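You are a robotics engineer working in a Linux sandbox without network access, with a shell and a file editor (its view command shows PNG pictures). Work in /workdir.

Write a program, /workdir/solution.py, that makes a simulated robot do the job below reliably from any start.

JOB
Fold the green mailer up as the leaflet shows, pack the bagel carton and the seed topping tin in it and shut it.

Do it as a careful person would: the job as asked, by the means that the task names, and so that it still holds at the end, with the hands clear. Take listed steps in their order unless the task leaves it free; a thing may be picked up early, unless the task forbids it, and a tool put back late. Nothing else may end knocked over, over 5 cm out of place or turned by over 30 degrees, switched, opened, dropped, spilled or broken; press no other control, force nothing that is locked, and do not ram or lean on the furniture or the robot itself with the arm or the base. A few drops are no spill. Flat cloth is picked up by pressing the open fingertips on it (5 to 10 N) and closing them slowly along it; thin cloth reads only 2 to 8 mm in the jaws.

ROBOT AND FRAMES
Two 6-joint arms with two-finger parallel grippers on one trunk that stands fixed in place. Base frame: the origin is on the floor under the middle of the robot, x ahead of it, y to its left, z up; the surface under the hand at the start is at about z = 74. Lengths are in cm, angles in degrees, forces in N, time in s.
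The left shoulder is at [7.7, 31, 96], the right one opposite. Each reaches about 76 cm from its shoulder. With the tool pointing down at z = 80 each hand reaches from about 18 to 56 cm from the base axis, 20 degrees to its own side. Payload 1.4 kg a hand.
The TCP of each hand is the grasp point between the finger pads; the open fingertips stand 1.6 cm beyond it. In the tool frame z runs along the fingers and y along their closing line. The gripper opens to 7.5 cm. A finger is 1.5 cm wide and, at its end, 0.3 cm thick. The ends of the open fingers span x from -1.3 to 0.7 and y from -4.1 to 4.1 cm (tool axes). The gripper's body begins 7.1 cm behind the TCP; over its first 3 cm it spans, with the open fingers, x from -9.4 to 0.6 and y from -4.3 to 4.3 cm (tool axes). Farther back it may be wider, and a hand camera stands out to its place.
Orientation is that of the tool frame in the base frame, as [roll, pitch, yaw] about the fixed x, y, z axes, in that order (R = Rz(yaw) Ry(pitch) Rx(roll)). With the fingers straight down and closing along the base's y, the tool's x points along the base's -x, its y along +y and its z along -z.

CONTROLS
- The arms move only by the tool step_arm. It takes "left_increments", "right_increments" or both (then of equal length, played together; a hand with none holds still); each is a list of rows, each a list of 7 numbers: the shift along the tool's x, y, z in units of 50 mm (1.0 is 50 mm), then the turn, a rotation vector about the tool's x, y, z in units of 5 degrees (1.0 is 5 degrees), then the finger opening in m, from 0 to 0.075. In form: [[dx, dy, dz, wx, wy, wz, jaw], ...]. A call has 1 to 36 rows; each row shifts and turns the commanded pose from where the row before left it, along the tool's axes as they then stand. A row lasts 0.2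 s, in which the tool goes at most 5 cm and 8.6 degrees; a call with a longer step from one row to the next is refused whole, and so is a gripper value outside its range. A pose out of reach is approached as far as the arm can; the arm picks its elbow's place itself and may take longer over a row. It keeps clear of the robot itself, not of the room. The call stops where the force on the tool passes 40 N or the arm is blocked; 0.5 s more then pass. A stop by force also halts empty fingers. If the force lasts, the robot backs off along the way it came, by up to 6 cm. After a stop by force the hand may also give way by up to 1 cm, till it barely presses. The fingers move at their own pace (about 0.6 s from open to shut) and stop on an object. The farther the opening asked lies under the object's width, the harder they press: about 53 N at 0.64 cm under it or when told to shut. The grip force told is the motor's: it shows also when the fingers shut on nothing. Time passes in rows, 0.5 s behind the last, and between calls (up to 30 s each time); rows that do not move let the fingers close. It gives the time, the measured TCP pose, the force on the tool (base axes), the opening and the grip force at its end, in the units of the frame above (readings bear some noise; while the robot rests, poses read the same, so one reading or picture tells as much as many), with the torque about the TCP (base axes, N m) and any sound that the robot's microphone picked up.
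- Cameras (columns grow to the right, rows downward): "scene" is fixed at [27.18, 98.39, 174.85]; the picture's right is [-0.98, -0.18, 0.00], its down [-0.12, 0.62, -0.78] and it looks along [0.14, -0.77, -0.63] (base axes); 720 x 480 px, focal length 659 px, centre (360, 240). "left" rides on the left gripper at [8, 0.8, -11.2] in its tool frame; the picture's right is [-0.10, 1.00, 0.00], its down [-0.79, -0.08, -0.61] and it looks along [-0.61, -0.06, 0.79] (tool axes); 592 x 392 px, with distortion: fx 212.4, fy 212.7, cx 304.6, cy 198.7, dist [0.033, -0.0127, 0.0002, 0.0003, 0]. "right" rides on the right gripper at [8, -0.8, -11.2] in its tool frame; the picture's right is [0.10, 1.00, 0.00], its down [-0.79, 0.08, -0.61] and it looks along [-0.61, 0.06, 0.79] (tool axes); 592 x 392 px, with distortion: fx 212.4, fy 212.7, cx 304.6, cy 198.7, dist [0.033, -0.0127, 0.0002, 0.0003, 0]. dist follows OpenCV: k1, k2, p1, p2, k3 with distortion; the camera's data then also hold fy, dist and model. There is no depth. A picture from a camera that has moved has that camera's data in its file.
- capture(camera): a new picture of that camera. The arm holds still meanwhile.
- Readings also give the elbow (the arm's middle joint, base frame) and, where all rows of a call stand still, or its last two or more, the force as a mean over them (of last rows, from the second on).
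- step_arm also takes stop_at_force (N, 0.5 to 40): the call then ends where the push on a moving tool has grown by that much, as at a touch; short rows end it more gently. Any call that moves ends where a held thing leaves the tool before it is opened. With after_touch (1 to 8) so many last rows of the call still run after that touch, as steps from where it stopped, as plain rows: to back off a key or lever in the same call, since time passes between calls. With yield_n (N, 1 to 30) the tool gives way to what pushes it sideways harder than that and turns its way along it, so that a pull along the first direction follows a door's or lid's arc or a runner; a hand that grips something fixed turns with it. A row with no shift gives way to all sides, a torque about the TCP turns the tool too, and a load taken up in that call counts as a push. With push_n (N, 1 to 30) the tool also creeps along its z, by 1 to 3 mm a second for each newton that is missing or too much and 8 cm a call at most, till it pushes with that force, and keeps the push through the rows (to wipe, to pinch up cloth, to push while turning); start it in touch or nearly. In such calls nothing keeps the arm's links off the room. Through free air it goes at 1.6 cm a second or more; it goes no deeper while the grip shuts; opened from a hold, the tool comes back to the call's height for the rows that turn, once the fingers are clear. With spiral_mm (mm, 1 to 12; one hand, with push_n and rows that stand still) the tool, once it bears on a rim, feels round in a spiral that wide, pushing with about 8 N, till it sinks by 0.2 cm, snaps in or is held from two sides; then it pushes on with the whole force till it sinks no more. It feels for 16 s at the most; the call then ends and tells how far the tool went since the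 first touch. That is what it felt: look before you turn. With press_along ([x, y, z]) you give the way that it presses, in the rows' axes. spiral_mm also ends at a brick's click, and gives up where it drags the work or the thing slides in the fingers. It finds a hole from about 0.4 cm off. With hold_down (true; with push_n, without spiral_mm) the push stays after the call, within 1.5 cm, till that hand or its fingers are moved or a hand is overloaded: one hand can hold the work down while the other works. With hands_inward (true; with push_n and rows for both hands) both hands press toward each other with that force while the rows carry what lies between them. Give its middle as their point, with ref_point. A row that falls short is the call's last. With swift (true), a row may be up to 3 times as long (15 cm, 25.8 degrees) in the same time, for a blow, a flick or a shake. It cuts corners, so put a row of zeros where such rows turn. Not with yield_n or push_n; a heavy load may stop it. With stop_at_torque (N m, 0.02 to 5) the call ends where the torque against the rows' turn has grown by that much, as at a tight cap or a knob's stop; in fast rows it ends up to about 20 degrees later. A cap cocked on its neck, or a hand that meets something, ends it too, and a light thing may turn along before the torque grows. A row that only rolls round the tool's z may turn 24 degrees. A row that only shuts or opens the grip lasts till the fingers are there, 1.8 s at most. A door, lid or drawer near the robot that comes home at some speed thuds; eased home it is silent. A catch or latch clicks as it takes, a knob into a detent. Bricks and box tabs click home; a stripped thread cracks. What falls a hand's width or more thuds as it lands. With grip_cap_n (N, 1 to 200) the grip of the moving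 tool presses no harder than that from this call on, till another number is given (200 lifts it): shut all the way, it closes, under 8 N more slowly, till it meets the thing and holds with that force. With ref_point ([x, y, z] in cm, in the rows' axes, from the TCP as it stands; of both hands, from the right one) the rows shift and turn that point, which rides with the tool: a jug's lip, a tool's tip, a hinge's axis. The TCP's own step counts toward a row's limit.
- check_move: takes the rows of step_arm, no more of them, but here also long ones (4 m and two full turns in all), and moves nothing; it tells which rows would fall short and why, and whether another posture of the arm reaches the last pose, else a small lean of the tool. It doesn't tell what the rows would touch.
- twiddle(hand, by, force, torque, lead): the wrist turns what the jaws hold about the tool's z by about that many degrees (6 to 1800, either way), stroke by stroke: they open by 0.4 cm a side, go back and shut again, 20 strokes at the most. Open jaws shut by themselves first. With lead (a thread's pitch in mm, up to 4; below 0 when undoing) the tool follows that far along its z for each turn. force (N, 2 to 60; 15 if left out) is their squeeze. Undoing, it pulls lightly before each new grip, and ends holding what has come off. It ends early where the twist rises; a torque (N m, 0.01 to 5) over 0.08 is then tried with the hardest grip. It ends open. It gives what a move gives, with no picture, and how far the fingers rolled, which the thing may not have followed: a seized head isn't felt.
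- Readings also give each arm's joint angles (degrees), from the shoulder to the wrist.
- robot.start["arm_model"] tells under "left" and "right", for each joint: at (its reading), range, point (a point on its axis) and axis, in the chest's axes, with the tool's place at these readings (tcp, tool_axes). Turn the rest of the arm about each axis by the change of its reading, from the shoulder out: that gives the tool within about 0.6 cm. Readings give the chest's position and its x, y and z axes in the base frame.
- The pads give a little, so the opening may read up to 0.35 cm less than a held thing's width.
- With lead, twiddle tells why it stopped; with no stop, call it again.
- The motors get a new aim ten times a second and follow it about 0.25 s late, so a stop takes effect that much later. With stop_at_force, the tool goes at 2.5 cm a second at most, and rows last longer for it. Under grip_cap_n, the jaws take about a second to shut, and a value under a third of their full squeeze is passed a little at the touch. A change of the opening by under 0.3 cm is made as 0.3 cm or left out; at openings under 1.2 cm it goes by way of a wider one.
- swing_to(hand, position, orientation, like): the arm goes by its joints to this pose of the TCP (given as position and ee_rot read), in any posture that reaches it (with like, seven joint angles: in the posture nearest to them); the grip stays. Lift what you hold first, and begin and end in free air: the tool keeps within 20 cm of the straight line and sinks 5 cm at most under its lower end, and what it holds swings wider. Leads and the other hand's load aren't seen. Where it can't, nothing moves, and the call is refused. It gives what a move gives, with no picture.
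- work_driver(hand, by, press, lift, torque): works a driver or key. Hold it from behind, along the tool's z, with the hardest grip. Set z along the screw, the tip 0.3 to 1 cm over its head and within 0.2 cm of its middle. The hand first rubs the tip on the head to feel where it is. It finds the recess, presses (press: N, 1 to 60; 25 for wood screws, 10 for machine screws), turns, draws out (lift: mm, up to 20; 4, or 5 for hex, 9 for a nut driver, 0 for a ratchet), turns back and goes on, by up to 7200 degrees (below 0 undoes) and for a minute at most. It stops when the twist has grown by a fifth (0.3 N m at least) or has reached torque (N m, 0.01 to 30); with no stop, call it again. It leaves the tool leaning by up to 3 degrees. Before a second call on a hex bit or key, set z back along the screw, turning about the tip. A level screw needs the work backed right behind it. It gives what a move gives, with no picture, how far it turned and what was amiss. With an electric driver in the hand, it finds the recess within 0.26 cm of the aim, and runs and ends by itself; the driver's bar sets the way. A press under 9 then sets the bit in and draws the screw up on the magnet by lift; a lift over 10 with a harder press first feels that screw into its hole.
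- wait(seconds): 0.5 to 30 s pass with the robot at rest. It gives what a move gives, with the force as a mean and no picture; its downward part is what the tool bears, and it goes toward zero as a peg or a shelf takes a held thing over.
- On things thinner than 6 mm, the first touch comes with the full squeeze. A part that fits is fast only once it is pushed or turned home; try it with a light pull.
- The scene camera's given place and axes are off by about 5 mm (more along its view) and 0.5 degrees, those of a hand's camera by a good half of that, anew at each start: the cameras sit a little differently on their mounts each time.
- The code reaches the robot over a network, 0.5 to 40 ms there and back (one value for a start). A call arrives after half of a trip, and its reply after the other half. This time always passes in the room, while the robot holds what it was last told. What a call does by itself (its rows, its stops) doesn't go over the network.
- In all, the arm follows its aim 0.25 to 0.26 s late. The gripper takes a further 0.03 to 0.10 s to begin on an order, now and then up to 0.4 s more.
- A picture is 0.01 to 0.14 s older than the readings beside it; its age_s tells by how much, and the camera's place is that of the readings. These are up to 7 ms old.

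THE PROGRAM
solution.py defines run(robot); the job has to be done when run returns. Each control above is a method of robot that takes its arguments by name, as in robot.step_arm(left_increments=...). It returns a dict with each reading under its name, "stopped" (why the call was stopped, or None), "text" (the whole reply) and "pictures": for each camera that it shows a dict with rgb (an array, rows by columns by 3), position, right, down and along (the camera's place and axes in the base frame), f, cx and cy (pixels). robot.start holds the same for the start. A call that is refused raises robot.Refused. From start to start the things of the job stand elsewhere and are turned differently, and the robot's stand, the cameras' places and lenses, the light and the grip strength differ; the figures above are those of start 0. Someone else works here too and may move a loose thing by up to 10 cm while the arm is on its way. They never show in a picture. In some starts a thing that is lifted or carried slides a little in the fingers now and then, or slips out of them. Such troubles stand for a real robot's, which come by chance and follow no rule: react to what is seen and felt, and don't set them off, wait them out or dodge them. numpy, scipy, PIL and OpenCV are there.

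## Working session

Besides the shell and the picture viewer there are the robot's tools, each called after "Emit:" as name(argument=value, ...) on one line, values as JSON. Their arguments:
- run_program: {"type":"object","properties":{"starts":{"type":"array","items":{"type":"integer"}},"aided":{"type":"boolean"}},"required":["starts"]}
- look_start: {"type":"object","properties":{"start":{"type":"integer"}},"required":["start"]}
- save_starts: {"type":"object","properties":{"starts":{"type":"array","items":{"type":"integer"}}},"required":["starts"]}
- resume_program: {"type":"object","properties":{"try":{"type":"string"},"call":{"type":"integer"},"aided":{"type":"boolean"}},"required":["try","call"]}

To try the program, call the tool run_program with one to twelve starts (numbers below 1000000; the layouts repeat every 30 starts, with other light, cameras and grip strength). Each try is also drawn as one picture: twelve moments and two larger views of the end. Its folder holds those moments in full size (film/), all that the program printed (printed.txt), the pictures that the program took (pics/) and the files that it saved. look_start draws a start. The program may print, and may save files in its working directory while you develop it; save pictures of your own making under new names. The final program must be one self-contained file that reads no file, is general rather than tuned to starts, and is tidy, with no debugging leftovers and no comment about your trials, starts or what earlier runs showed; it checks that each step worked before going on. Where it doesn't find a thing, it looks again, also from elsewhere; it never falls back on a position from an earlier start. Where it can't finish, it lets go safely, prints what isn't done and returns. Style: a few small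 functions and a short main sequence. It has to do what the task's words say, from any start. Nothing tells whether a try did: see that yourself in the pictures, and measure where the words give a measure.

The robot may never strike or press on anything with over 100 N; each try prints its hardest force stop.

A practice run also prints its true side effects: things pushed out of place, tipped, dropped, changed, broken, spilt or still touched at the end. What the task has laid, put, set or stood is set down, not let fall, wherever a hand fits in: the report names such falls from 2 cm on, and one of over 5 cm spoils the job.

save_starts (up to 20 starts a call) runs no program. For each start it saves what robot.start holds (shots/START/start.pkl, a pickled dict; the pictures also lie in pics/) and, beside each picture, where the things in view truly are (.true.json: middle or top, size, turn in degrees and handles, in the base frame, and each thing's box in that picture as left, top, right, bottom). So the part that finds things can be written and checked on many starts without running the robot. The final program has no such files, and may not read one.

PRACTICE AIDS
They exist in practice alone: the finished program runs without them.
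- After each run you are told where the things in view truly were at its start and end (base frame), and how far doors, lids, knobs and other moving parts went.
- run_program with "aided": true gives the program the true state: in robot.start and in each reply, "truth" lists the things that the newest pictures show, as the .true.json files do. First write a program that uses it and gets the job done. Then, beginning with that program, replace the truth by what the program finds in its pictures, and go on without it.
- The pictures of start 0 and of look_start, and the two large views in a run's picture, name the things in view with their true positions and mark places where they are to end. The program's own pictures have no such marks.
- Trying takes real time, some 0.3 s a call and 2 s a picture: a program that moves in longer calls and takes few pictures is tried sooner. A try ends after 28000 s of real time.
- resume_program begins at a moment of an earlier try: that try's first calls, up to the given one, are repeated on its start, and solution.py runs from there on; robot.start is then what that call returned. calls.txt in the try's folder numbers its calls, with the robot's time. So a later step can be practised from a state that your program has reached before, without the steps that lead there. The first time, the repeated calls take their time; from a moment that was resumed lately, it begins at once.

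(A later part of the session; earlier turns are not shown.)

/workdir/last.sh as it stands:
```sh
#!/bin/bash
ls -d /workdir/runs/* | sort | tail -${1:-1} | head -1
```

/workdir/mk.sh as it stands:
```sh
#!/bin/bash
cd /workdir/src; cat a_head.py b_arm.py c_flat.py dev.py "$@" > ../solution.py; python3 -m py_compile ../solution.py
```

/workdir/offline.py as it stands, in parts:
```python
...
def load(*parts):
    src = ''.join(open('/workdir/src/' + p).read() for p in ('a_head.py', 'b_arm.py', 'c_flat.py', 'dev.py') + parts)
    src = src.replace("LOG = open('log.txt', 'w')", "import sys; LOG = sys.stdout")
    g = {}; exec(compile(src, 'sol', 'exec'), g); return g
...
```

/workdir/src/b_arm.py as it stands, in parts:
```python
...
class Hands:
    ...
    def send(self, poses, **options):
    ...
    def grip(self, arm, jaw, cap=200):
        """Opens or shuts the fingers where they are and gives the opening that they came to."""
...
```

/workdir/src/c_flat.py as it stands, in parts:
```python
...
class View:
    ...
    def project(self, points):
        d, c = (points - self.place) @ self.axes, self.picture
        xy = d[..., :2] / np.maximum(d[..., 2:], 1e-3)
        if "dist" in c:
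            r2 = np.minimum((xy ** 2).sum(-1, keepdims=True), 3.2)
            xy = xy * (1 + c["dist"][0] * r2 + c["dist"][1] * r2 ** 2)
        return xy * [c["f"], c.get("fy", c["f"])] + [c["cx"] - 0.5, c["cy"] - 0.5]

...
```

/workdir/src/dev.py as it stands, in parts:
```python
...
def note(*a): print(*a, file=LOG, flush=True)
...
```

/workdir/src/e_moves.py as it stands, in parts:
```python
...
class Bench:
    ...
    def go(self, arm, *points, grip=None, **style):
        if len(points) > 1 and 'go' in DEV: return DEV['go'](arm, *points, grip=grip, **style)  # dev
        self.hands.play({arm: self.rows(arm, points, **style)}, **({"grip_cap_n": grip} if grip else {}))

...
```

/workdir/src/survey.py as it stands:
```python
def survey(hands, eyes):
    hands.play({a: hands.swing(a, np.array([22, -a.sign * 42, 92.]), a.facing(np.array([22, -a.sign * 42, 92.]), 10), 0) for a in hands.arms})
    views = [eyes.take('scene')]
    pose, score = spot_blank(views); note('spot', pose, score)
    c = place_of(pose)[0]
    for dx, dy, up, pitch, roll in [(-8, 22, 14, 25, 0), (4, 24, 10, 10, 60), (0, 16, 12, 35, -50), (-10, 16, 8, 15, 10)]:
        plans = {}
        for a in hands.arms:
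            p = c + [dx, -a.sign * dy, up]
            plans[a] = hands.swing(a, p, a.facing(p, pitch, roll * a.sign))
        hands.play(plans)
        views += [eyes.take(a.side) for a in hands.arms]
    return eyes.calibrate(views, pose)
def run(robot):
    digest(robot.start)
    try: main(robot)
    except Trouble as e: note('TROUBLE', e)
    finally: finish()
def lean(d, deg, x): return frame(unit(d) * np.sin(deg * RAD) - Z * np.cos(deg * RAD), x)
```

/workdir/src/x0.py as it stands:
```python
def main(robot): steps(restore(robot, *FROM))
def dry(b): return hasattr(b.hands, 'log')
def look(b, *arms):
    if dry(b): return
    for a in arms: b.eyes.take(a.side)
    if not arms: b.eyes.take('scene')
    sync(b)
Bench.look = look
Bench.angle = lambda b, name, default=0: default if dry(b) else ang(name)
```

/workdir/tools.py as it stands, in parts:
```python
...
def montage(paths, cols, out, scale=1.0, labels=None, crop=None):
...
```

Emit:
resume_program(try="040_start1", call=126, aided=true)

```text
start 1: the program ran to its end; ended at 226 s after 29 calls; force stops 0; side effects: post box left back ear is still touched; post box right side is still touched; post box right inner is still touched; picture: runs/041_start1/film.png
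truly, at the start (base frame, cm): green mailer middle [37.5, -7.0, 74.1], turned -91.0 degrees; bagel carton middle [49.2, 28.5, 75.1], turned 33.0 degrees; green mailer inside top [37.9, -7.0, 74.3], turned -91.0 degrees; seed topping tin middle [47.7, -26.5, 74.8], turned -11.0 degrees; green mailer right inner wall middle [37.3, -26.4, 74.1], turned to 0.0 degrees (shut 90.0, open 0.0); green mailer right wall top middle [37.3, -23.0, 74.1], turned to 0.0 degrees (shut 90.0, open 0.0); green mailer right front ear middle [28.7, -18.4, 74.1], turned to -0.0 degrees (shut 90.0, open 0.0); green mailer left inner wall middle [37.7, 12.4, 74.1], turned to 0.0 degrees (shut 90.0, open 0.0); green mailer right outer wall middle [37.3, -19.5, 74.1], turned to -0.0 degrees (shut 90.0, open 0.0); green mailer left wall top middle [37.7, 9.0, 74.1], turned to 0.0 degrees (shut 90.0, open 0.0); green mailer right back ear middle [46.0, -18.6, 74.1], turned to 0.0 degrees (shut 90.0, open 0.0)
truly, at the end (base frame, cm): green mailer middle [40.1, -2.4, 74.1], turned -91.0 degrees; bagel carton middle [49.2, 28.5, 75.1], turned 33.0 degrees; seed topping tin middle [47.7, -26.5, 74.8], turned -11.0 degrees; green mailer right inner wall middle [39.9, -11.1, 77.6], turned to 110.9 degrees (shut 90.0, open 0.0); green mailer right outer wall middle [39.9, -11.8, 77.3], turned to 90.0 degrees (shut 90.0, open 0.0); green mailer left back ear middle [43.4, 6.6, 77.2], turned to 88.7 degrees (shut 90.0, open 0.0); green mailer right front ear middle [36.5, -11.4, 77.3], turned to 89.6 degrees (shut 90.0, open 0.0); green mailer right wall top middle [39.9, -11.4, 80.6], turned to 69.1 degrees (shut 90.0, open 0.0); green mailer left front ear middle [36.9, 6.6, 77.3], turned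 to 90.5 degrees (shut 90.0, open 0.0); green mailer left outer wall middle [40.3, 10.1, 74.2], turned to 0.6 degrees (shut 90.0, open 0.0); green mailer left lid wing middle [45.9, 8.0, 86.0], turned to 0.0 degrees (shut 90.0, open 0.0); green mailer left wall top middle [40.4, 13.6, 74.2], turned to 0.0 degrees (shut 90.0, open 0.0); green mailer back wall middle [45.7, -2.5, 77.3], turned to 90.1 degrees (shut 90.0, open 0.0); green mailer front wall middle [34.2, -2.3, 77.3], turned to 85.8 degrees (shut 90.0, open 0.0); green mailer right lid wing middle [45.5, -13.1, 86.0], turned to 0.0 degrees (shut 90.0, open 0.0); green mailer left inner wall middle [40.5, 17.0, 74.3], turned to -0.0 degrees (shut 90.0, open 0.0)
truly, parts that move: green mailer right inner wall turns from 90 (shut) to 0 (open) degrees: 0 at the start, 0 to 110.9 on the way, 110.9 at the end; green mailer right wall top turns from 90 (shut) to 0 (open) degrees: 0 at the start, 0 to 97.5 on the way, 69.1 at the end; green mailer right front ear turns from 90 (shut) to 0 (open) degrees: -0 at the start, -0 to 90.9 on the way, 89.6 at the end; green mailer left inner wall turns from 90 (shut) to 0 (open) degrees: 0 at the start, 0 to 0 on the way, -0 at the end; green mailer right outer wall turns from 90 (shut) to 0 (open) degrees: -0 at the start, -0 to 90.4 on the way, 90 at the end; green mailer left wall top turns from 90 (shut) to 0 (open) degrees: 0 at the start, 0 to 0 on the way, 0 at the end; green mailer right back ear turns from 90 (shut) to 0 (open) degrees: 0 at the start, 0 to 90.2 on the way, 89.6 at the end; green mailer left front ear turns from 90 (shut) to 0 (open) degrees: 90.8 at the start, 90.5 to 90.8 on the way, 90.5 at the end
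```

```bash
cd /workdir && cat $(./last.sh)/log.txt | cut -c1-200; ls $(./last.sh) $(./last.sh)/pics | tail -20
```

```text
127  R(25.1 -0.0 6.0) e(-0.1 -0.0 -0.0) F(-5 -4 1) j0.0 bw=90 lbe=89  
128  R(24.6 -0.2 1.0) e(-0.1 -0.1 0.0) F(2 0 2) j0.0   
129  L(-9.5 3.0 3.7) e(-0.1 0.1 0.2) F(4 2 0) j0.2 M(39.9 -2.4 -92 tilt6) low=6  
130  L(-9.4 3.0 3.7) e(0.0 0.1 0.2) F(-5 -6 5) j0.2   
131  R(23.1 -0.2 0.6) e(-0.1 -0.2 -0.1) F(1 -0 2) j0.0   
132  R(21.4 -0.5 0.5) e(-0.2 -0.4 -0.2) F(2 2 -5) j0.0   
133  R(21.5 -0.1 1.4) e(-0.2 -0.1 -0.2) F(-0 0 -5) j0.0 M(40.0 -2.4 -92 tilt6) lbe=88  
134  L(-9.0 3.0 3.6) e(0.0 0.1 0.1) F(-3 -1 7) j0.2 M(40.0 -2.5 -92) lbe=89 riw=4 row=10 rwt=5  
135  L(-9.0 3.0 3.6) e(0.0 0.1 0.1) F(-3 -2 8) j0.2   
136  R(21.1 -0.0 3.0) e(0.1 -0.0 -0.0) F(5 3 -5) j0.0 M(40.0 -2.4 -92) riw=7 row=12 rwt=8  
137  R(19.9 0.1 5.6) e(-0.0 0.1 0.1) F(2 -1 -3) j0.0 M(40.0 -2.5 -91) riw=9 row=23 rwt=10  
138  R(17.9 0.1 8.1) e(-0.3 0.1 0.2) F(3 4 -4) j0.0 rfe=91 riw=8 row=38 rwt=9  
139  R(15.2 -0.2 9.8) e(-0.2 -0.2 -0.1) F(2 5 -2) j0.0 M(40.0 -2.4 -92) riw=7 row=55 rwt=8  
140  R(12.7 -0.3 10.9) e(-0.2 -0.3 -0.1) F(2 -0 -4) j0.0 rbe=88 row=69  
141  R(9.9 -0.4 11.6) e(-0.3 -0.4 -0.0) F(2 0 -4) j0.0 rbe=89 riw=6 row=84 rwt=7  
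142  R(7.5 -0.1 11.6) e(-0.3 -0.1 0.1) F(4 -5 1) j0.0 rbe=90 riw=11 row=90 rwt=13  
143  R(6.0 -0.2 10.9) e(-0.4 -0.2 0.1) F(5 -3 1) j0.0 riw=14 rwt=28  
144  R(4.7 -0.2 9.6) e(-0.4 -0.2 -0.1) F(5 -2 1) j0.0 rbe=90 rwt=47  
145  R(6.6 -0.3 7.6) e(-0.4 -0.3 -0.1) F(-1 0 3) j5.6 bw=90 riw=13 rwt=65  
146  R(6.7 -0.3 5.9) e(-0.1 -0.3 -0.1) F(-0 0 5) j5.8 fw=84 riw=12 rwt=83  
147  R(7.0 -0.2 4.3) e(0.0 -0.2 -0.1) F(3 -2 4) j5.5 bw=90 fw=85 rbe=89 rfe=90 riw=22 row=89 rwt=93  
148  R(7.7 -0.1 3.2) e(0.3 -0.1 -0.0) F(1 -1 3) j4.7 rbe=90 rfe=91 riw=41 rwt=95  
149  R(8.4 -0.1 2.3) e(0.3 -0.0 -0.0) F(2 -2 3) j3.4 M(40.0 -2.5 -92) fw=86 rfe=90 riw=59 rwt=98  
150  R(8.5 -0.0 2.3) e(-0.2 -0.0 0.4) F(3 -4 5) j2.4 M(40.0 -2.5 -91) riw=65 rwt=97  
151  R(8.8 0.1 2.3) e(-0.3 0.1 0.6) F(-4 -1 9) j1.2 M(40.1 -2.5 -91) riw=106 row=90 rwt=69  
152  R(9.0 0.1 2.2) e(-0.2 0.1 0.5) F(-3 -3 8) j0.9 M(40.1 -2.4 -91) lfe=90 riw=111  
153  R(9.0 0.1 2.2) e(-0.2 0.1 0.5) F(-3 -2 8) j0.9   
/workdir/runs/041_start1:
calls.txt
dev.pkl
film
film.png
log.txt
pics
printed.txt
solution.py

/workdir/runs/041_start1/pics:
160_right.json
160_right.png
190_left.json
190_left.png
191_right.json
191_right.png
```

View /workdir/runs/041_start1/film.png

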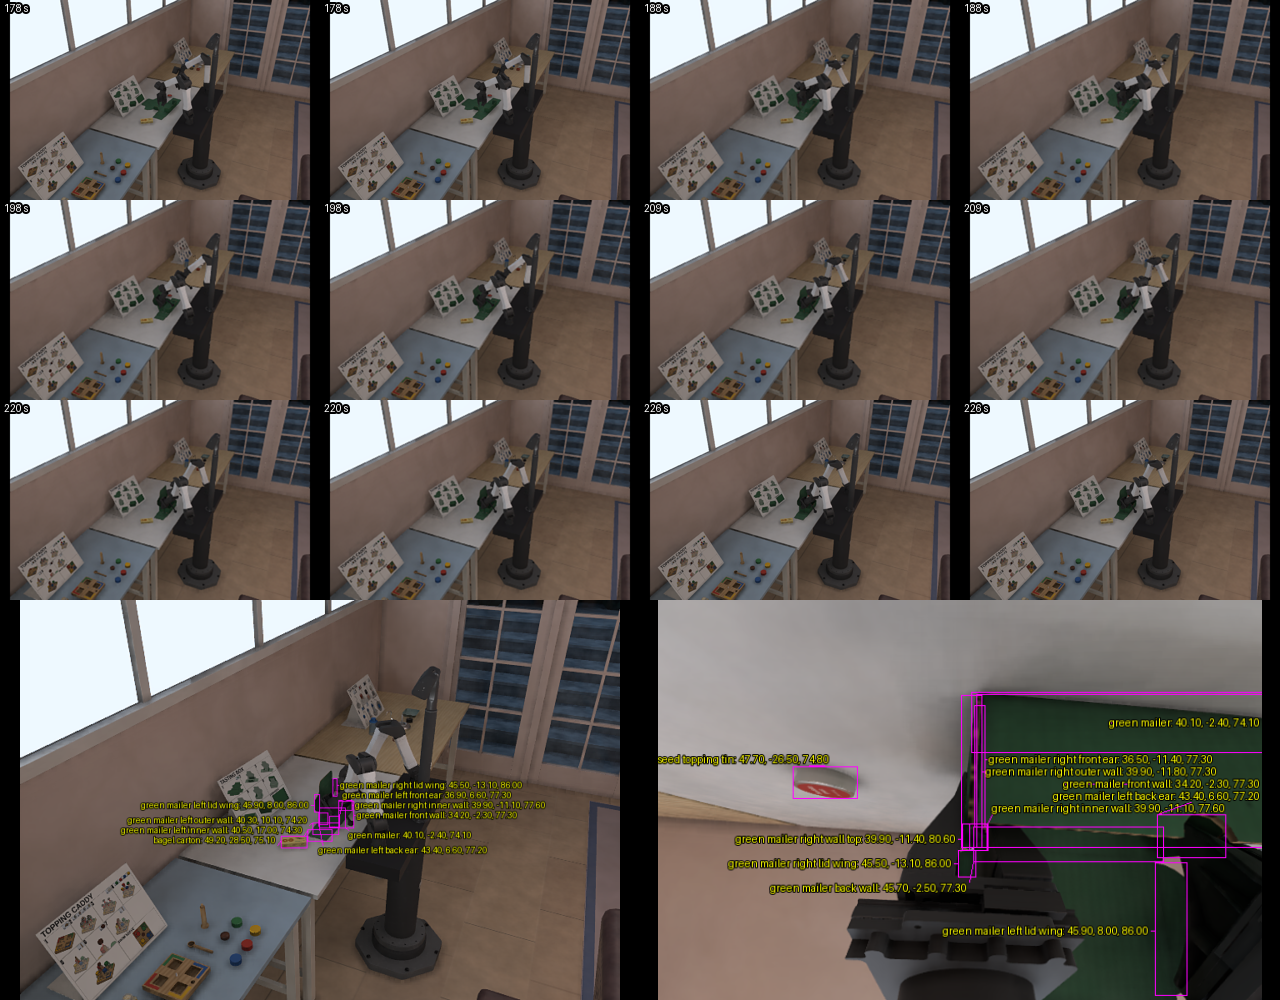

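```bash
cd /workdir && tail -12 runs/041_start1/calls.txt | cut -c1-250; cat runs/041_start1/printed.txt | tail -5; python3 - <<'E'
import pickle
d=pickle.load(open('runs/041_start1/dev.pkl','rb'))
print(sorted(d['states']))
for k,t in d['views'][-1]['truth'].items(): print(k,{a:b for a,b in t.items() if a not in('name','box')})
E
```

```text
144 216.6 s step_arm
145 217.8 s step_arm
146 219.1 s step_arm
147 220.3 s step_arm
148 221.5 s step_arm
149 222.7 s step_arm
150 223.4 s step_arm
151 224.2 s step_arm
152 224.9 s step_arm
153 225.6 s step_arm
154 225.6 s capture
155 225.6 s capture
[126, 127, 128, 129, 130, 131, 132, 133, 134, 135, 136, 137, 138, 139, 140, 141, 142, 143, 144, 145, 146, 147, 148, 149, 150, 151, 152, 153, 154, 155]
green mailer {'centre': [40.1, -2.4, 74.1], 'size': [18.6, 11.3, 0.3], 'yaw': -91.0, 'tilt': 0, 'foot_top_z': [74.0, 74.3]}
bagel carton {'centre': [49.2, 28.5, 75.1], 'size': [11.8, 5.6, 2.2], 'yaw': 33.0, 'tilt': 0, 'foot_top_z': [74.0, 76.2]}
green mailer inside {'top': [40.5, -2.4, 74.3], 'size': [14.2, 8.6], 'yaw': -91.0}
seed topping tin {'centre': [47.7, -26.5, 74.8], 'size': [5.4, 5.4, 1.7], 'yaw': -11.0, 'tilt': 0, 'foot_top_z': [74.0, 75.7]}
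green mailer left back ear {'centre': [43.4, 6.6, 77.2], 'handles': [[41.5, 6.6, 76.8]], 'moves': 'turns', 'axis': [0.0, 0.0, 1.0], 'pivot': [45.9, 6.4, 77.4], 'now': 88.7, 'shut_open': [90.0, 0.0]}
green mailer left front ear {'centre': [36.9, 6.6, 77.3], 'handles': [[38.9, 6.6, 77.1]], 'moves': 'turns', 'axis': [0.07, 0.0, -1.0], 'pivot': [34.4, 6.7, 77.4], 'now': 90.5, 'shut_open': [90.0, 0.0]}
green mailer left outer wall {'centre': [40.3, 10.1, 74.2], 'moves': 'turns', 'axis': [1.0, -0.02, 0.0], 'pivot': [40.3, 6.9, 74.1], 'now': 0.6, 'shut_open': [90.0, 0.0]}
green mailer left lid wing {'centre': [45.9, 8.0, 86.0], 'handles': [[46.0, 10.3, 87.1]], 'moves': 'turns', 'axis': [0.0, 0.0, 1.0], 'pivot': [45.9, 5.7, 85.8], 'now': 0.0, 'shut_open': [90.0, 0.0]}
green mailer left wall top {'centre': [40.4, 13.6, 74.2], 'moves': 'turns', 'axis': [1.0, -0.02, 0.0], 'pivot': [40.4, 13.2, 74.2], 'now': 0.0, 'shut_open': [90.0, 0.0]}
green mailer back wall {'centre': [45.7, -2.5, 77.3], 'moves': 'turns', 'axis': [-0.02, -1.0, 0.0], 'pivot': [45.7, -2.5, 74.1], 'now': 90.1, 'shut_open': [90.0, 0.0]}
green mailer left inner wall {'centre': [40.5, 17.0, 74.3], 'handles': [[40.6, 19.3, 74.3]], 'moves': 'turns', 'axis': [1.0, -0.03, 0.0], 'pivot': [40.5, 13.9, 74.2], 'now': 0.0, 'shut_open': [90.0, 0.0]}
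green mailer lid {'centre': [45.6, -2.6, 85.9], 'moves': 'turns', 'axis': [-0.03, -1.0, 0.0], 'pivot': [45.6, -2.6, 80.4], 'now': 0.0, 'shut_open': [90.0, 0.0]}
green mailer right lid wing {'centre': [45.3, -13.1, 86.0], 'handles': [[45.2, -15.4, 87.1]], 'moves': 'turns', 'axis': [0.0, 0.0, -1.0], 'pivot': [45.3, -10.8, 85.8], 'now': 0.0, 'shut_open': [90.0, 0.0]}
green mailer front wall {'centre': [34.2, -2.3, 77.3], 'moves': 'turns', 'axis': [0.02, 1.0, 0.0], 'pivot': [34.4, -2.3, 74.1], 'now': 85.8, 'shut_open': [90.0, 0.0]}
green mailer right front ear {'centre': [36.5, -11.4, 77.3], 'handles': [[38.5, -11.4, 77.1]], 'moves': 'turns', 'axis': [-0.07, 0.0, 1.0], 'pivot': [34.0, -11.3, 77.4], 'now': 89.6, 'shut_open': [90.0, 0.0]}
green mailer right inner wall {'centre': [39.9, -11.1, 77.6], 'handles': [[39.9, -11.1, 75.3]], 'moves': 'turns', 'axis': [-1.0, 0.02, 0.0], 'pivot': [39.9, -11.1, 80.7], 'now': 110.9, 'shut_open': [90.0, 0.0]}
green mailer right wall top {'centre': [39.9, -11.4, 80.6], 'moves': 'turns', 'axis': [-1.0, 0.02, 0.0], 'pivot': [39.9, -11.8, 80.5], 'now': 69.1, 'shut_open': [90.0, 0.0]}
green mailer right outer wall {'centre': [39.9, -11.8, 77.3], 'moves': 'turns', 'axis': [-1.0, 0.02, 0.0], 'pivot': [39.9, -11.8, 74.1], 'now': 90.0, 'shut_open': [90.0, 0.0]}
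green mailer right back ear {'centre': [43.0, -11.5, 77.2], 'handles': [[41.1, -11.5, 76.8]], 'moves': 'turns', 'axis': [0.0, 0.0, -1.0], 'pivot': [45.6, -11.5, 77.4], 'now': 89.6, 'shut_open': [90.0, 0.0]}
```

```bash
cd /workdir && cat > src/x1.py <<'E'
FROM = '041_start1', 155
def steps(b):
    hands = b.hands; L, R = hands.arms
    st = dict(lean=0, pitch=36)
    hands.send({R: [(*R.command, 1.6)]}); 
    hands.send({R: [(*R.command, 2.2)]})
    hands.send({R: [(*R.command, 3.0)]}); b.look(R)
    note(hands.heard[-900:])
E
./mk.sh e_moves.py survey.py x0.py x1.py; python3 - <<'E'
import sys; sys.path.insert(0,'/workdir')
from PIL import Image
a=Image.open('/workdir/runs/041_start1/pics/190_left.png'); b=Image.open('/workdir/runs/041_start1/pics/191_right.png')
o=Image.new('RGB',(1184,392)); o.paste(a,(0,0)); o.paste(b,(592,0)); o.save('/workdir/tmp/m.png')
E
```

```text
(no output)
```

Emit:
resume_program(try="041_start1", call=155, aided=true)

```text
start 1: the program ran to its end; ended at 228 s after 4 calls; force stops 0; side effects: post box left back ear is still touched; post box right inner is still touched; picture: runs/042_start1/film.png
truly, at the start (base frame, cm): green mailer middle [37.5, -7.0, 74.1], turned -91.0 degrees; bagel carton middle [49.2, 28.5, 75.1], turned 33.0 degrees; green mailer inside top [37.9, -7.0, 74.3], turned -91.0 degrees; seed topping tin middle [47.7, -26.5, 74.8], turned -11.0 degrees; green mailer right inner wall middle [37.3, -26.4, 74.1], turned to 0.0 degrees (shut 90.0, open 0.0); green mailer right wall top middle [37.3, -23.0, 74.1], turned to 0.0 degrees (shut 90.0, open 0.0); green mailer right front ear middle [28.7, -18.4, 74.1], turned to -0.0 degrees (shut 90.0, open 0.0); green mailer left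 inner wall middle [37.7, 12.4, 74.1], turned to 0.0 degrees (shut 90.0, open 0.0); green mailer right outer wall middle [37.3, -19.5, 74.1], turned to -0.0 degrees (shut 90.0, open 0.0); green mailer left wall top middle [37.7, 9.0, 74.1], turned to 0.0 degrees (shut 90.0, open 0.0); green mailer right back ear middle [46.0, -18.6, 74.1], turned to 0.0 degrees (shut 90.0, open 0.0)
truly, at the end (base frame, cm): green mailer middle [40.1, -2.5, 74.1], turned -91.0 degrees; bagel carton middle [49.2, 28.5, 75.1], turned 33.0 degrees; seed topping tin middle [47.7, -26.5, 74.8], turned -11.0 degrees; green mailer right outer wall middle [39.9, -11.8, 77.3], turned to 89.8 degrees (shut 90.0, open 0.0); green mailer right front ear middle [36.6, -11.4, 77.3], turned to 89.5 degrees (shut 90.0, open 0.0); green mailer left back ear middle [43.4, 6.5, 77.2], turned to 88.7 degrees (shut 90.0, open 0.0); green mailer right inner wall middle [39.9, -11.0, 77.6], turned to 107.6 degrees (shut 90.0, open 0.0); green mailer right wall top middle [39.9, -11.5, 80.6], turned to 69.6 degrees (shut 90.0, open 0.0); green mailer left front ear middle [36.9, 6.6, 77.3], turned to 90.5 degrees (shut 90.0, open 0.0); green mailer left outer wall middle [40.4, 10.0, 74.2], turned to 0.6 degrees (shut 90.0, open 0.0); green mailer left lid wing middle [45.9, 7.9, 86.0], turned to 0.0 degrees (shut 90.0, open 0.0); green mailer left wall top middle [40.4, 13.5, 74.2], turned to 0.0 degrees (shut 90.0, open 0.0); green mailer back wall middle [45.7, -2.6, 77.3], turned to 90.1 degrees (shut 90.0, open 0.0); green mailer front wall middle [34.2, -2.3, 77.3], turned to 85.8 degrees (shut 90.0, open 0.0); green mailer left inner wall middle [40.5, 17.0, 74.3], turned to -0.0 degrees (shut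 90.0, open 0.0); green mailer right lid wing middle [45.5, -13.1, 86.0], turned to 0.0 degrees (shut 90.0, open 0.0)
truly, parts that move: green mailer right inner wall turns from 90 (shut) to 0 (open) degrees: 0 at the start, 0 to 110.9 on the way, 107.6 at the end; green mailer right wall top turns from 90 (shut) to 0 (open) degrees: 0 at the start, 0 to 97.5 on the way, 69.6 at the end; green mailer right front ear turns from 90 (shut) to 0 (open) degrees: -0 at the start, -0 to 90.9 on the way, 89.5 at the end; green mailer left inner wall turns from 90 (shut) to 0 (open) degrees: 0 at the start, 0 to 0 on the way, -0 at the end; green mailer right outer wall turns from 90 (shut) to 0 (open) degrees: -0 at the start, -0 to 90.4 on the way, 89.8 at the end; green mailer left wall top turns from 90 (shut) to 0 (open) degrees: 0 at the start, 0 to 0 on the way, 0 at the end; green mailer right back ear turns from 90 (shut) to 0 (open) degrees: 0 at the start, 0 to 90.2 on the way, 89.6 at the end; green mailer left back ear turns from 90 (shut) to 0 (open) degrees: 89.5 at the start, 88.5 to 89.5 on the way, 88.7 at the end
```

View /workdir/tmp/m.png

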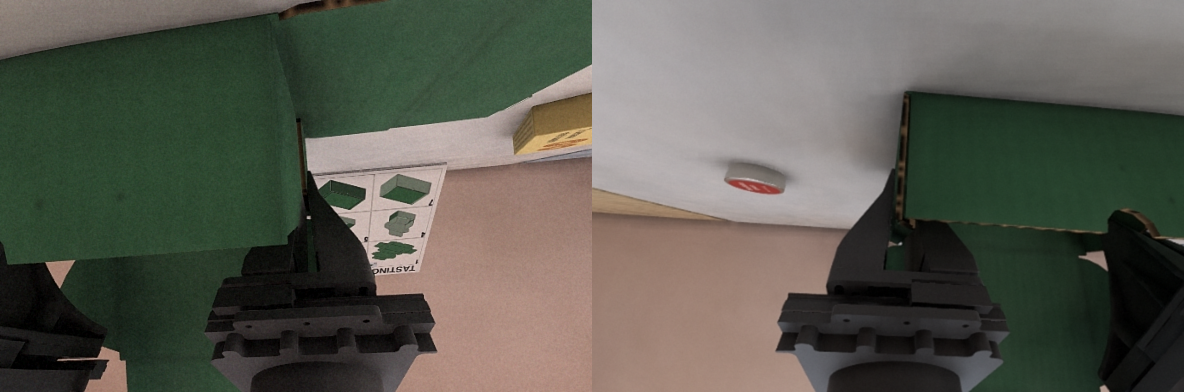

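```bash
cd /workdir && cat $(./last.sh)/log.txt | cut -c1-200 | head -40
```

```text
156  R(9.1 0.1 2.0) e(-0.1 0.1 0.3) F(-2 0 3) j1.6 riw=108 rwt=70  
157  R(9.4 -0.1 1.8) e(0.2 -0.1 0.1) F(-2 -0 4) j2.2   
158  R(9.8 -0.3 1.6) e(0.6 -0.3 -0.1) F(-1 -0 2) j3.0 M(40.1 -2.5 -91)  
 96.01]
chest axes: [[1.0, 0.0, 0.0001], [0.0, 1.0, 0.0], [-0.0001, 0.0, 1.0]]time_s: 228.2
left_position: [41.85, 5.75, 79.13]
left_ee_rot: [-176.1, 52.4, 179.6]
left_force: [-3.0, 2.3, 8.2]
left_mean force: [-2.72, 2.17, 7.79]
left_ft_torque: [-0.12, -0.01, 0.03]
left_grip_width: 0.21
left_grip_force: 50.8
left_joint angles: [42.2, 29.7, 0.0, 130.7, -26.5, 118.4, 27.6]
left_elbow: [17.22, 19.91, 118.9]
right_position: [38.74, -13.03, 76.31]
right_ee_rot: [-176.2, 33.6, 177.2]
right_force: [0.0, 1.3, 2.1]
right_mean force: [-0.28, 2.12, 2.8]
right_ft_torque: [0.05, 0.02, -0.02]
right_grip_width: 3.0
right_grip_force: 0.2
right_joint angles: [33.9, 28.0, 0.0, 128.5, -2.4, 112.6, 32.6]
right_elbow: [18.0, -21.99, 119.29]
right joints allow a turn about the tool's z of: [80.0, -160.0]
chest position: [-0.01, 0.0, 96.01]
chest axes: [[1.0, 0.0, 0.0001], [0.0, 1.0, 0.0], [-0.0001, 0.0, 1.0]]
```

```bash
cd /workdir && cat > src/x1.py <<'E'
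FROM = '041_start1', 155
def steps(b):
    hands = b.hands; L, R = hands.arms
    st = dict(lean=0, pitch=36)
    b.go(R, (8.9, 0, 2.2), jaw=0, **st)
    b.go(R, (8.6, 0, 2.2), jaw=1.6, **st)
    b.go(R, (8.5, 0, 2.2), jaw=2.4, **st)
    b.go(R, (8.2, 0, 2.2), jaw=3.4, **st)
    b.go(R, (7.6, 0, 2.2), jaw=4.6, **st)
    b.go(R, (7.0, 0, 2.2), jaw=6, **st)
    b.look(R)
    for j in (4.6, 3.4, 2.4, 1.6, 0): b.go(R, (9.6 - max(j, 1.2) / 2, 0, 3.2), jaw=j, **st)
    hands.grip(R, 0)
    for f in (4, 8, 12, 16): b.go(R, (9, 0, 3.2), jaw=0, force=-f * Z, **st)
    b.look(R)
E
./mk.sh e_moves.py survey.py x0.py x1.py
```

```text
(no output)
```

Emit:
resume_program(try="041_start1", call=155, aided=true)

```text
start 1: the program ran to its end; ended at 242 s after 18 calls; force stops 0; side effects: post box left back ear is still touched; post box right side is still touched; post box right inner is still touched; picture: runs/043_start1/film.png
truly, at the start (base frame, cm): green mailer middle [37.5, -7.0, 74.1], turned -91.0 degrees; bagel carton middle [49.2, 28.5, 75.1], turned 33.0 degrees; green mailer inside top [37.9, -7.0, 74.3], turned -91.0 degrees; seed topping tin middle [47.7, -26.5, 74.8], turned -11.0 degrees; green mailer right inner wall middle [37.3, -26.4, 74.1], turned to 0.0 degrees (shut 90.0, open 0.0); green mailer right wall top middle [37.3, -23.0, 74.1], turned to 0.0 degrees (shut 90.0, open 0.0); green mailer right front ear middle [28.7, -18.4, 74.1], turned to -0.0 degrees (shut 90.0, open 0.0); green mailer left inner wall middle [37.7, 12.4, 74.1], turned to 0.0 degrees (shut 90.0, open 0.0); green mailer right outer wall middle [37.3, -19.5, 74.1], turned to -0.0 degrees (shut 90.0, open 0.0); green mailer left wall top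 middle [37.7, 9.0, 74.1], turned to 0.0 degrees (shut 90.0, open 0.0); green mailer right back ear middle [46.0, -18.6, 74.1], turned to 0.0 degrees (shut 90.0, open 0.0)
truly, at the end (base frame, cm): green mailer middle [40.2, -2.4, 74.1], turned -91.0 degrees; bagel carton middle [49.2, 28.5, 75.1], turned 33.0 degrees; seed topping tin middle [47.7, -26.5, 74.8], turned -11.0 degrees; green mailer right inner wall middle [40.0, -11.1, 77.6], turned to 111.1 degrees (shut 90.0, open 0.0); green mailer right outer wall middle [40.0, -11.7, 77.3], turned to 90.0 degrees (shut 90.0, open 0.0); green mailer left back ear middle [43.5, 6.6, 77.2], turned to 88.8 degrees (shut 90.0, open 0.0); green mailer right wall top middle [40.0, -11.4, 80.6], turned to 68.9 degrees (shut 90.0, open 0.0); green mailer right front ear middle [36.6, -11.3, 77.3], turned to 89.6 degrees (shut 90.0, open 0.0); green mailer left front ear middle [37.0, 6.6, 77.3], turned to 90.5 degrees (shut 90.0, open 0.0); green mailer left outer wall middle [40.4, 10.1, 74.2], turned to 0.5 degrees (shut 90.0, open 0.0); green mailer left lid wing middle [46.0, 8.0, 86.0], turned to 0.0 degrees (shut 90.0, open 0.0); green mailer left wall top middle [40.5, 13.6, 74.2], turned to 0.0 degrees (shut 90.0, open 0.0); green mailer back wall middle [45.8, -2.5, 77.3], turned to 90.1 degrees (shut 90.0, open 0.0); green mailer right lid wing middle [45.6, -13.0, 86.0], turned to 0.0 degrees (shut 90.0, open 0.0); green mailer front wall middle [34.3, -2.3, 77.3], turned to 85.8 degrees (shut 90.0, open 0.0); green mailer left inner wall middle [40.5, 17.0, 74.2], turned to -0.0 degrees (shut 90.0, open 0.0)
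truly, parts that move: green mailer right inner wall turns from 90 (shut) to 0 (open) degrees: 0 at the start, 0 to 111.2 on the way, 111.1 at the end; green mailer right wall top turns from 90 (shut) to 0 (open) degrees: 0 at the start, 0 to 76.1 on the way, 68.9 at the end; green mailer right front ear turns from 90 (shut) to 0 (open) degrees: -0 at the start, -0 to 89.6 on the way, 89.6 at the end; green mailer left inner wall turns from 90 (shut) to 0 (open) degrees: 0 at the start, 0 to 0 on the way, -0 at the end; green mailer right outer wall turns from 90 (shut) to 0 (open) degrees: -0 at the start, -0 to 90.1 on the way, 90 at the end; green mailer left wall top turns from 90 (shut) to 0 (open) degrees: 0 at the start, 0 to 0 on the way, 0 at the end; green mailer right back ear turns from 90 (shut) to 0 (open) degrees: 0 at the start, 0 to 0 on the way, 0 at the end; green mailer left back ear turns from 90 (shut) to 0 (open) degrees: 88.7 at the start, 88.7 to 88.9 on the way, 88.8 at the end
```

```bash
cd /workdir && cat $(./last.sh)/log.txt | cut -c1-200 | head -40
```

```text
156  R(8.8 0.1 2.3) e(-0.1 0.1 0.1) F(3 -4 3) j0.9   
157  R(8.6 0.1 2.3) e(-0.0 0.1 0.1) F(2 -1 3) j1.6 riw=99 row=89 rwt=73  
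158  R(8.3 0.1 2.3) e(-0.3 0.1 0.1) F(-1 1 2) j2.4 riw=90  
159  R(8.0 0.1 2.3) e(-0.2 0.1 0.1) F(2 -2 1) j3.4 riw=83 row=88 rwt=72  
160  R(7.4 0.2 2.3) e(-0.2 0.2 0.1) F(3 -2 2) j4.6 rfe=89 riw=76 row=87 rwt=69  
161  R(6.9 0.1 2.2) e(-0.1 0.1 0.0) F(4 -1 0) j6.0 riw=68 row=83 rwt=60  
163  R(7.4 -0.4 2.5) e(0.1 -0.4 -0.7) F(-2 1 -5) j4.6 riw=87 row=87 rwt=58  
164  R(8.0 -0.4 2.9) e(0.1 -0.4 -0.3) F(-2 2 -2) j3.3 riw=84 row=88 rwt=68  
165  R(8.4 -0.3 3.0) e(-0.0 -0.2 -0.2) F(-3 4 -2) j2.5 riw=86 row=89 rwt=75  
166  R(8.6 -0.1 3.0) e(-0.2 -0.1 -0.2) F(-4 2 0) j1.6 riw=93 row=90 rwt=76  
167  R(8.9 -0.1 3.0) e(-0.1 -0.1 -0.2) F(-3 2 -0) j0.8 M(40.2 -2.4 -91) riw=111 rwt=69  
168  R(8.9 -0.1 3.0) e(-0.1 -0.1 -0.2) F(-3 2 -1) j0.8   
169  R(9.0 -0.1 3.0) e(-0.0 -0.1 -0.2) F(-1 0 3) j0.8   
170  R(8.9 -0.2 3.0) e(-0.1 -0.2 -0.2) F(-1 2 3) j0.8   
171  R(8.9 -0.4 2.9) e(-0.1 -0.4 -0.3) F(3 -2 6) j0.8   
172  R(9.0 -0.3 2.9) e(0.0 -0.3 -0.3) F(-1 -0 10) j0.8   
```

```bash
cd /workdir && cat tools.py | head -40; python3 - <<'E'
import pickle,glob,numpy as np,cv2
for r in sorted(glob.glob('runs/*/dev.pkl')):
    d=pickle.load(open(r,'rb'))
    v=d['views'] if isinstance(d,dict) and 'views' in d else []
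    if v: print(r,[(x.get('n'),x['name'][0]) for x in v])
E
```

```text
import numpy as np, cv2, json, glob, pickle
def montage(paths, cols, out, scale=1.0, labels=None, crop=None):
    ims=[]
    for i,p in enumerate(paths):
        im=cv2.imread(p) if isinstance(p,str) else p.copy()
        if crop: im=im[crop[1]:crop[3],crop[0]:crop[2]]
        if scale!=1: im=cv2.resize(im,None,fx=scale,fy=scale,interpolation=cv2.INTER_AREA if scale<1 else cv2.INTER_CUBIC)
        im=np.ascontiguousarray(im)
        if labels: cv2.putText(im,str(labels[i]),(4,16),0,0.55,(0,255,255),2)
        ims.append(im)
    h=max(i.shape[0] for i in ims); w=max(i.shape[1] for i in ims)
    rows=(len(ims)+cols-1)//cols
    M=np.zeros((rows*h,cols*w,3),np.uint8)
    for i,im in enumerate(ims):
        r,c=divmod(i,cols); M[r*h:r*h+im.shape[0],c*w:c*w+im.shape[1]]=im
    cv2.imwrite(out,M)
def truth_of(i):
    T={}
    for c in ['scene','left','right']:
        for t in json.load(open(f'/workdir/shots/{i}/pics/000_{c}.true.json'))['things']: T[t['name']]=t
    return T
def start_of(i): return pickle.load(open(f'/workdir/shots/{i}/start.pkl','rb'))
def loadpic(p):
    d=json.load(open(p[:-4]+'.json'))
    d={k:(np.array(v) if isinstance(v,list) else v) for k,v in d.items()}
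    d['rgb']=cv2.imread(p)[:,:,::-1].copy(); return d
def proj(pic,P):
    d=P-pic['position']; z=d@pic['along']; x=d@pic['right']/z; y=d@pic['down']/z
    if 'dist' in pic:
        k1,k2,p1,p2,k3=pic['dist']; r=x*x+y*y; g=1+k1*r+k2*r*r+k3*r**3
        x,y=x*g+2*p1*x*y+p2*(r+2*x*x),y*g+p1*(r+2*y*y)+2*p2*x*y
    return np.stack([pic['cx']+pic['f']*x,pic['cy']+pic.get('fy',pic['f'])*y],-1)
runs/007_start21/dev.pkl [(2, 's'), (4, 'l'), (5, 'r'), (7, 'l'), (8, 'r'), (10, 'l'), (11, 'r'), (13, 'l'), (14, 'r')]
runs/008_start1/dev.pkl [(2, 's'), (4, 'l'), (5, 'r'), (7, 'l'), (8, 'r'), (10, 'l'), (11, 'r'), (13, 'l'), (14, 'r'), (22, 'r'), (26, 'r'), (34, 'r'), (36, 'r')]
runs/009_start1/dev.pkl [(22, 'r'), (27, 'r'), (35, 'r'), (40, 'r'), (47, 'r'), (52, 'r'), (58, 'r'), (63, 'r')]
runs/011_start1/dev.pkl [(26, 'r'), (36, 'r'), (37, 'l'), (50, 'r'), (60, 'r'), (61, 'l')]
runs/012_start1/dev.pkl [(27, 'r'), (33, 'r'), (42, 'r'), (48, 'r')]
runs/013_start1/dev.pkl [(41, 'r')]
runs/018_start1/dev.pkl [(29, 'r'), (33, 'r'), (42, 'r')]
runs/019_start1/dev.pkl [(30, 'r')]
runs/020_start17/dev.pkl [(2, 's'), (4, 'l'), (5, 'r'), (7, 'l'), (8, 'r'), (10, 'l'), (11, 'r'), (13, 'l'), (14, 'r'), (18, 'r')]
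runs/020_start20/dev.pkl [(2, 's'), (4, 'l'), (5, 'r'), (7, 'l'), (8, 'r'), (10, 'l'), (11, 'r'), (13, 'l'), (14, 'r'), (18, 'r')]
runs/020_start21/dev.pkl [(2, 's'), (4, 'l'), (5, 'r'), (7, 'l'), (8, 'r'), (10, 'l'), (11, 'r'), (13, 'l'), (14, 'r'), (18, 'r')]
runs/020_start31/dev.pkl [(2, 's'), (4, 'l'), (5, 'r'), (7, 'l'), (8, 'r'), (10, 'l'), (11, 'r'), (13, 'l'), (14, 'r'), (18, 'r')]
runs/020_start4/dev.pkl [(2, 's'), (4, 'l'), (5, 'r'), (7, 'l'), (8, 'r'), (10, 'l'), (11, 'r'), (13, 'l'), (14, 'r'), (18, 'r')]
runs/021_start31/dev.pkl [(18, 'r')]
runs/022_start31/dev.pkl [(18, 'r')]
runs/023_start31/dev.pkl [(19, 'r')]
runs/024_start31/dev.pkl [(19, 'r'), (21, 'r'), (23, 'r'), (25, 'r'), (27, 'r'), (29, 'r')]
runs/025_start31/dev.pkl [(19, 'r')]
runs/026_start1/dev.pkl [(32, 'r'), (41, 'r'), (45, 'r')]
runs/027_start1/dev.pkl [(32, 'r')]
runs/028_start1/dev.pkl [(32, 'r')]
runs/029_start1/dev.pkl [(60, 'r'), (61, 's')]
runs/030_start1/dev.pkl [(62, 'r'), (63, 's')]
runs/031_start1/dev.pkl [(63, 'r'), (64, 's')]
runs/032_start1/dev.pkl [(32, 'r'), (46, 'r'), (47, 's')]
runs/033_start1/dev.pkl [(72, 'r'), (73, 's')]
runs/034_start1/dev.pkl [(76, 'r'), (77, 's')]
runs/035_start1/dev.pkl [(100, 'r'), (101, 's')]
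runs/036_start1/dev.pkl [(103, 'r'), (104, 's')]
runs/037_start1/dev.pkl [(36, 'l'), (48, 'r'), (57, 's'), (63, 's'), (71, 's'), (73, 's'), (83, 's'), (85, 's'), (94, 's'), (100, 'l'), (101, 'r')]
runs/038_start1/dev.pkl [(77, 's'), (79, 's'), (90, 's'), (92, 's'), (102, 's'), (123, 'l'), (124, 'r')]
runs/039_start1/dev.pkl [(124, 'l'), (125, 'r')]
runs/040_start1/dev.pkl [(125, 'l'), (126, 'r')]
runs/041_start1/dev.pkl [(154, 'l'), (155, 'r')]
runs/042_start1/dev.pkl [(159, 'r')]
runs/043_start1/dev.pkl [(162, 'r'), (173, 'r')]
```

```bash
cd /workdir && cat offline.py; cat > tmp/rect.py <<'E'
import sys; sys.path.insert(0,'/workdir')
from offline import *
import cv2
g=load('e_moves.py')
def plan(v,pose,box,ppc=40,w=0.3):
    o,r=g['place_of'](pose)
    us=np.arange(box[0],box[1],1/ppc); vs=np.arange(box[3],box[2],-1/ppc)
    P=o+np.stack([*np.meshgrid(us,vs),np.full((len(vs),len(us)),w)],-1)@r.T
    V=g['View'](v['name'],v['picture'],None); V.place,V.axes=v['place'],v['axes']
    px=V.project(P).astype(np.float32)
    im=cv2.remap(v['picture']['rgb'][:,:,::-1].copy(),px[...,0],px[...,1],cv2.INTER_CUBIC)
    return np.clip(im*2.0,0,255).astype(np.uint8)
d=pickle.load(open('/workdir/runs/020_start4/dev.pkl','rb'))
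pose=d['states'][max(d['states'])]['bench']['pose'] if d.get('states') else pickle.load(open('/workdir/runs/020_start4/cal.pkl','rb'))['rest'][0]
ims=[plan(v,pose,(5,24,-7,7),30) for v in d['views'] if v['name']=='right'][1:]
from tools import montage
montage(ims,2,'/workdir/tmp/m.png')
E
python3 tmp/rect.py
```

```text
import sys, os, pickle, numpy as np
def load(*parts):
    src = ''.join(open('/workdir/src/' + p).read() for p in ('a_head.py', 'b_arm.py', 'c_flat.py', 'dev.py') + parts)
    src = src.replace("LOG = open('log.txt', 'w')", "import sys; LOG = sys.stdout")
    g = {}; exec(compile(src, 'sol', 'exec'), g); return g
class Fake:
    def __init__(s, start): s.start = start
```

View /workdir/tmp/m.png

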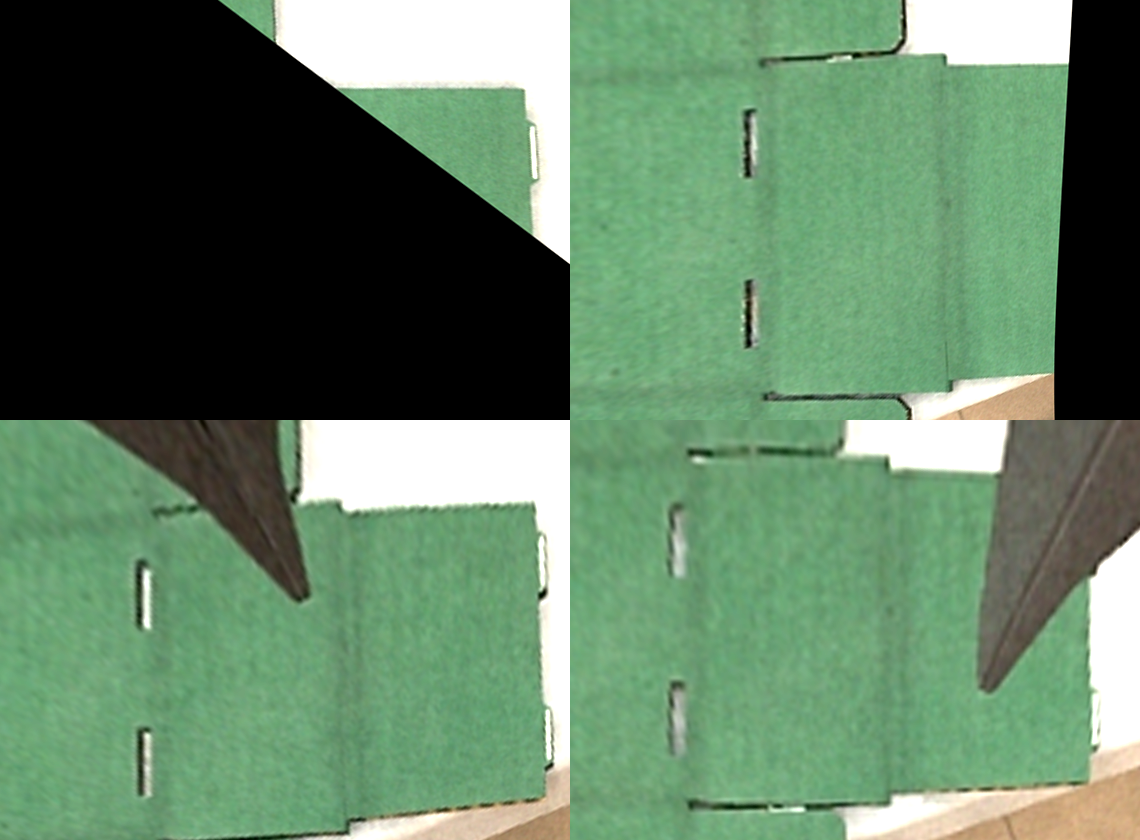

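```bash
cd /workdir && cat > src/x1.py <<'E'
FROM = '041_start1', 155
def steps(b):
    hands = b.hands; L, R = hands.arms
    st = dict(lean=0, pitch=36)
    b.go(R, (8.9, 0, 2.2), jaw=0, **st)
    b.go(R, (8.7, 0, 2.2), jaw=1.6, **st)
    for j in (1.3, 1.0):
        b.go(R, (8.9, 0, 2.2), jaw=j, **st)
        b.go(R, (8.9, 0, 2.2), jaw=j, **st)
    b.go(R, (8.7, 0, 2.2), jaw=1.8, **st)
    for k in range(4): b.go(R, (8.9, 0, 2.2), jaw=0, grip=3, **st)
    b.go(R, (8.7, 0, 2.2), jaw=1.8, grip=200, **st)
    b.go(R, (8.5, 0, 3.2), jaw=2.4, **st)
    for f, w in ((1, 3.2), (2, 3.2), (3, 3.2), (4, 3.2), (4, 2.9), (4, 2.6), (4, 2.3), (4, 2.0)): b.go(R, (9.7, 0, w), jaw=2.4, force=f * X, **st)
    b.go(R, (9, 0, 2.2), jaw=2.4, **st)
    b.go(R, (8.5, 0, 2.2), jaw=3.4, **st)
    b.look(R)
E
./mk.sh e_moves.py survey.py x0.py x1.py
```

```text
(no output)
```

Emit:
resume_program(try="041_start1", call=155, aided=true)

```text
start 1: the program ran to its end; ended at 229 s after 3 calls; force stops 0; side effects: post box left back ear is still touched; post box right side is still touched; post box right inner is still touched; picture: runs/044_start1/film.png
truly, at the start (base frame, cm): green mailer middle [37.5, -7.0, 74.1], turned -91.0 degrees; bagel carton middle [49.2, 28.5, 75.1], turned 33.0 degrees; green mailer inside top [37.9, -7.0, 74.3], turned -91.0 degrees; seed topping tin middle [47.7, -26.5, 74.8], turned -11.0 degrees; green mailer right inner wall middle [37.3, -26.4, 74.1], turned to 0.0 degrees (shut 90.0, open 0.0); green mailer right wall top middle [37.3, -23.0, 74.1], turned to 0.0 degrees (shut 90.0, open 0.0); green mailer right front ear middle [28.7, -18.4, 74.1], turned to -0.0 degrees (shut 90.0, open 0.0); green mailer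 left inner wall middle [37.7, 12.4, 74.1], turned to 0.0 degrees (shut 90.0, open 0.0); green mailer right outer wall middle [37.3, -19.5, 74.1], turned to -0.0 degrees (shut 90.0, open 0.0); green mailer left wall top middle [37.7, 9.0, 74.1], turned to 0.0 degrees (shut 90.0, open 0.0); green mailer right back ear middle [46.0, -18.6, 74.1], turned to 0.0 degrees (shut 90.0, open 0.0)
truly, at the end (base frame, cm): green mailer middle [40.2, -2.4, 74.2], turned -91.0 degrees; bagel carton middle [49.2, 28.5, 75.1], turned 33.0 degrees; seed topping tin middle [47.7, -26.5, 74.8], turned -11.0 degrees; green mailer right inner wall middle [40.0, -10.9, 77.6], turned to 105.2 degrees (shut 90.0, open 0.0); green mailer right outer wall middle [39.9, -11.8, 77.3], turned to 89.6 degrees (shut 90.0, open 0.0); green mailer left back ear middle [43.5, 6.6, 77.2], turned to 89.0 degrees (shut 90.0, open 0.0); green mailer right front ear middle [36.6, -11.3, 77.3], turned to 89.5 degrees (shut 90.0, open 0.0); green mailer right wall top middle [39.9, -11.4, 80.6], turned to 70.1 degrees (shut 90.0, open 0.0); green mailer left front ear middle [37.0, 6.6, 77.4], turned to 90.5 degrees (shut 90.0, open 0.0); green mailer left outer wall middle [40.4, 10.1, 74.2], turned to 0.6 degrees (shut 90.0, open 0.0); green mailer left lid wing middle [46.0, 8.0, 86.0], turned to 0.0 degrees (shut 90.0, open 0.0); green mailer left wall top middle [40.5, 13.6, 74.2], turned to 0.0 degrees (shut 90.0, open 0.0); green mailer back wall middle [45.8, -2.5, 77.4], turned to 90.1 degrees (shut 90.0, open 0.0); green mailer front wall middle [34.3, -2.3, 77.3], turned to 85.8 degrees (shut 90.0, open 0.0); green mailer right lid wing middle [45.5, -13.1, 86.0], turned to 0.0 degrees (shut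 90.0, open 0.0); green mailer left inner wall middle [40.6, 17.0, 74.3], turned to -0.0 degrees (shut 90.0, open 0.0)
truly, parts that move: green mailer right inner wall turns from 90 (shut) to 0 (open) degrees: 0 at the start, 0 to 110.9 on the way, 105.2 at the end; green mailer right wall top turns from 90 (shut) to 0 (open) degrees: 0 at the start, 0 to 72.6 on the way, 70.1 at the end; green mailer right front ear turns from 90 (shut) to 0 (open) degrees: -0 at the start, -0 to 89.6 on the way, 89.5 at the end; green mailer left inner wall turns from 90 (shut) to 0 (open) degrees: 0 at the start, 0 to 0 on the way, -0 at the end; green mailer right outer wall turns from 90 (shut) to 0 (open) degrees: -0 at the start, -0 to 90 on the way, 89.6 at the end; green mailer left wall top turns from 90 (shut) to 0 (open) degrees: 0 at the start, 0 to 0 on the way, 0 at the end; green mailer right back ear turns from 90 (shut) to 0 (open) degrees: 0 at the start, 0 to 0 on the way, 0 at the end; green mailer left back ear turns from 90 (shut) to 0 (open) degrees: 88.7 at the start, 88.7 to 89 on the way, 89 at the end
```

```bash
cd /workdir && cat $(./last.sh)/log.txt | cut -c1-200 | head -40
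```

```text
156  R(8.8 0.1 2.3) e(-0.1 0.1 0.1) F(3 -4 3) j0.9   
157  R(8.5 0.1 2.3) e(-0.2 0.1 0.1) F(2 -3 2) j1.6 riw=100 row=89 rwt=73  
158  R(8.6 0.0 2.2) e(-0.3 0.0 0.0) F(-0 -1 -0) j1.3 M(40.2 -2.4 -91) riw=105 row=90 rwt=70 stopped in row 1 (right hand): the held thing left the tool; the commanded pose is now the measured one 
TROUBLE stopped
```

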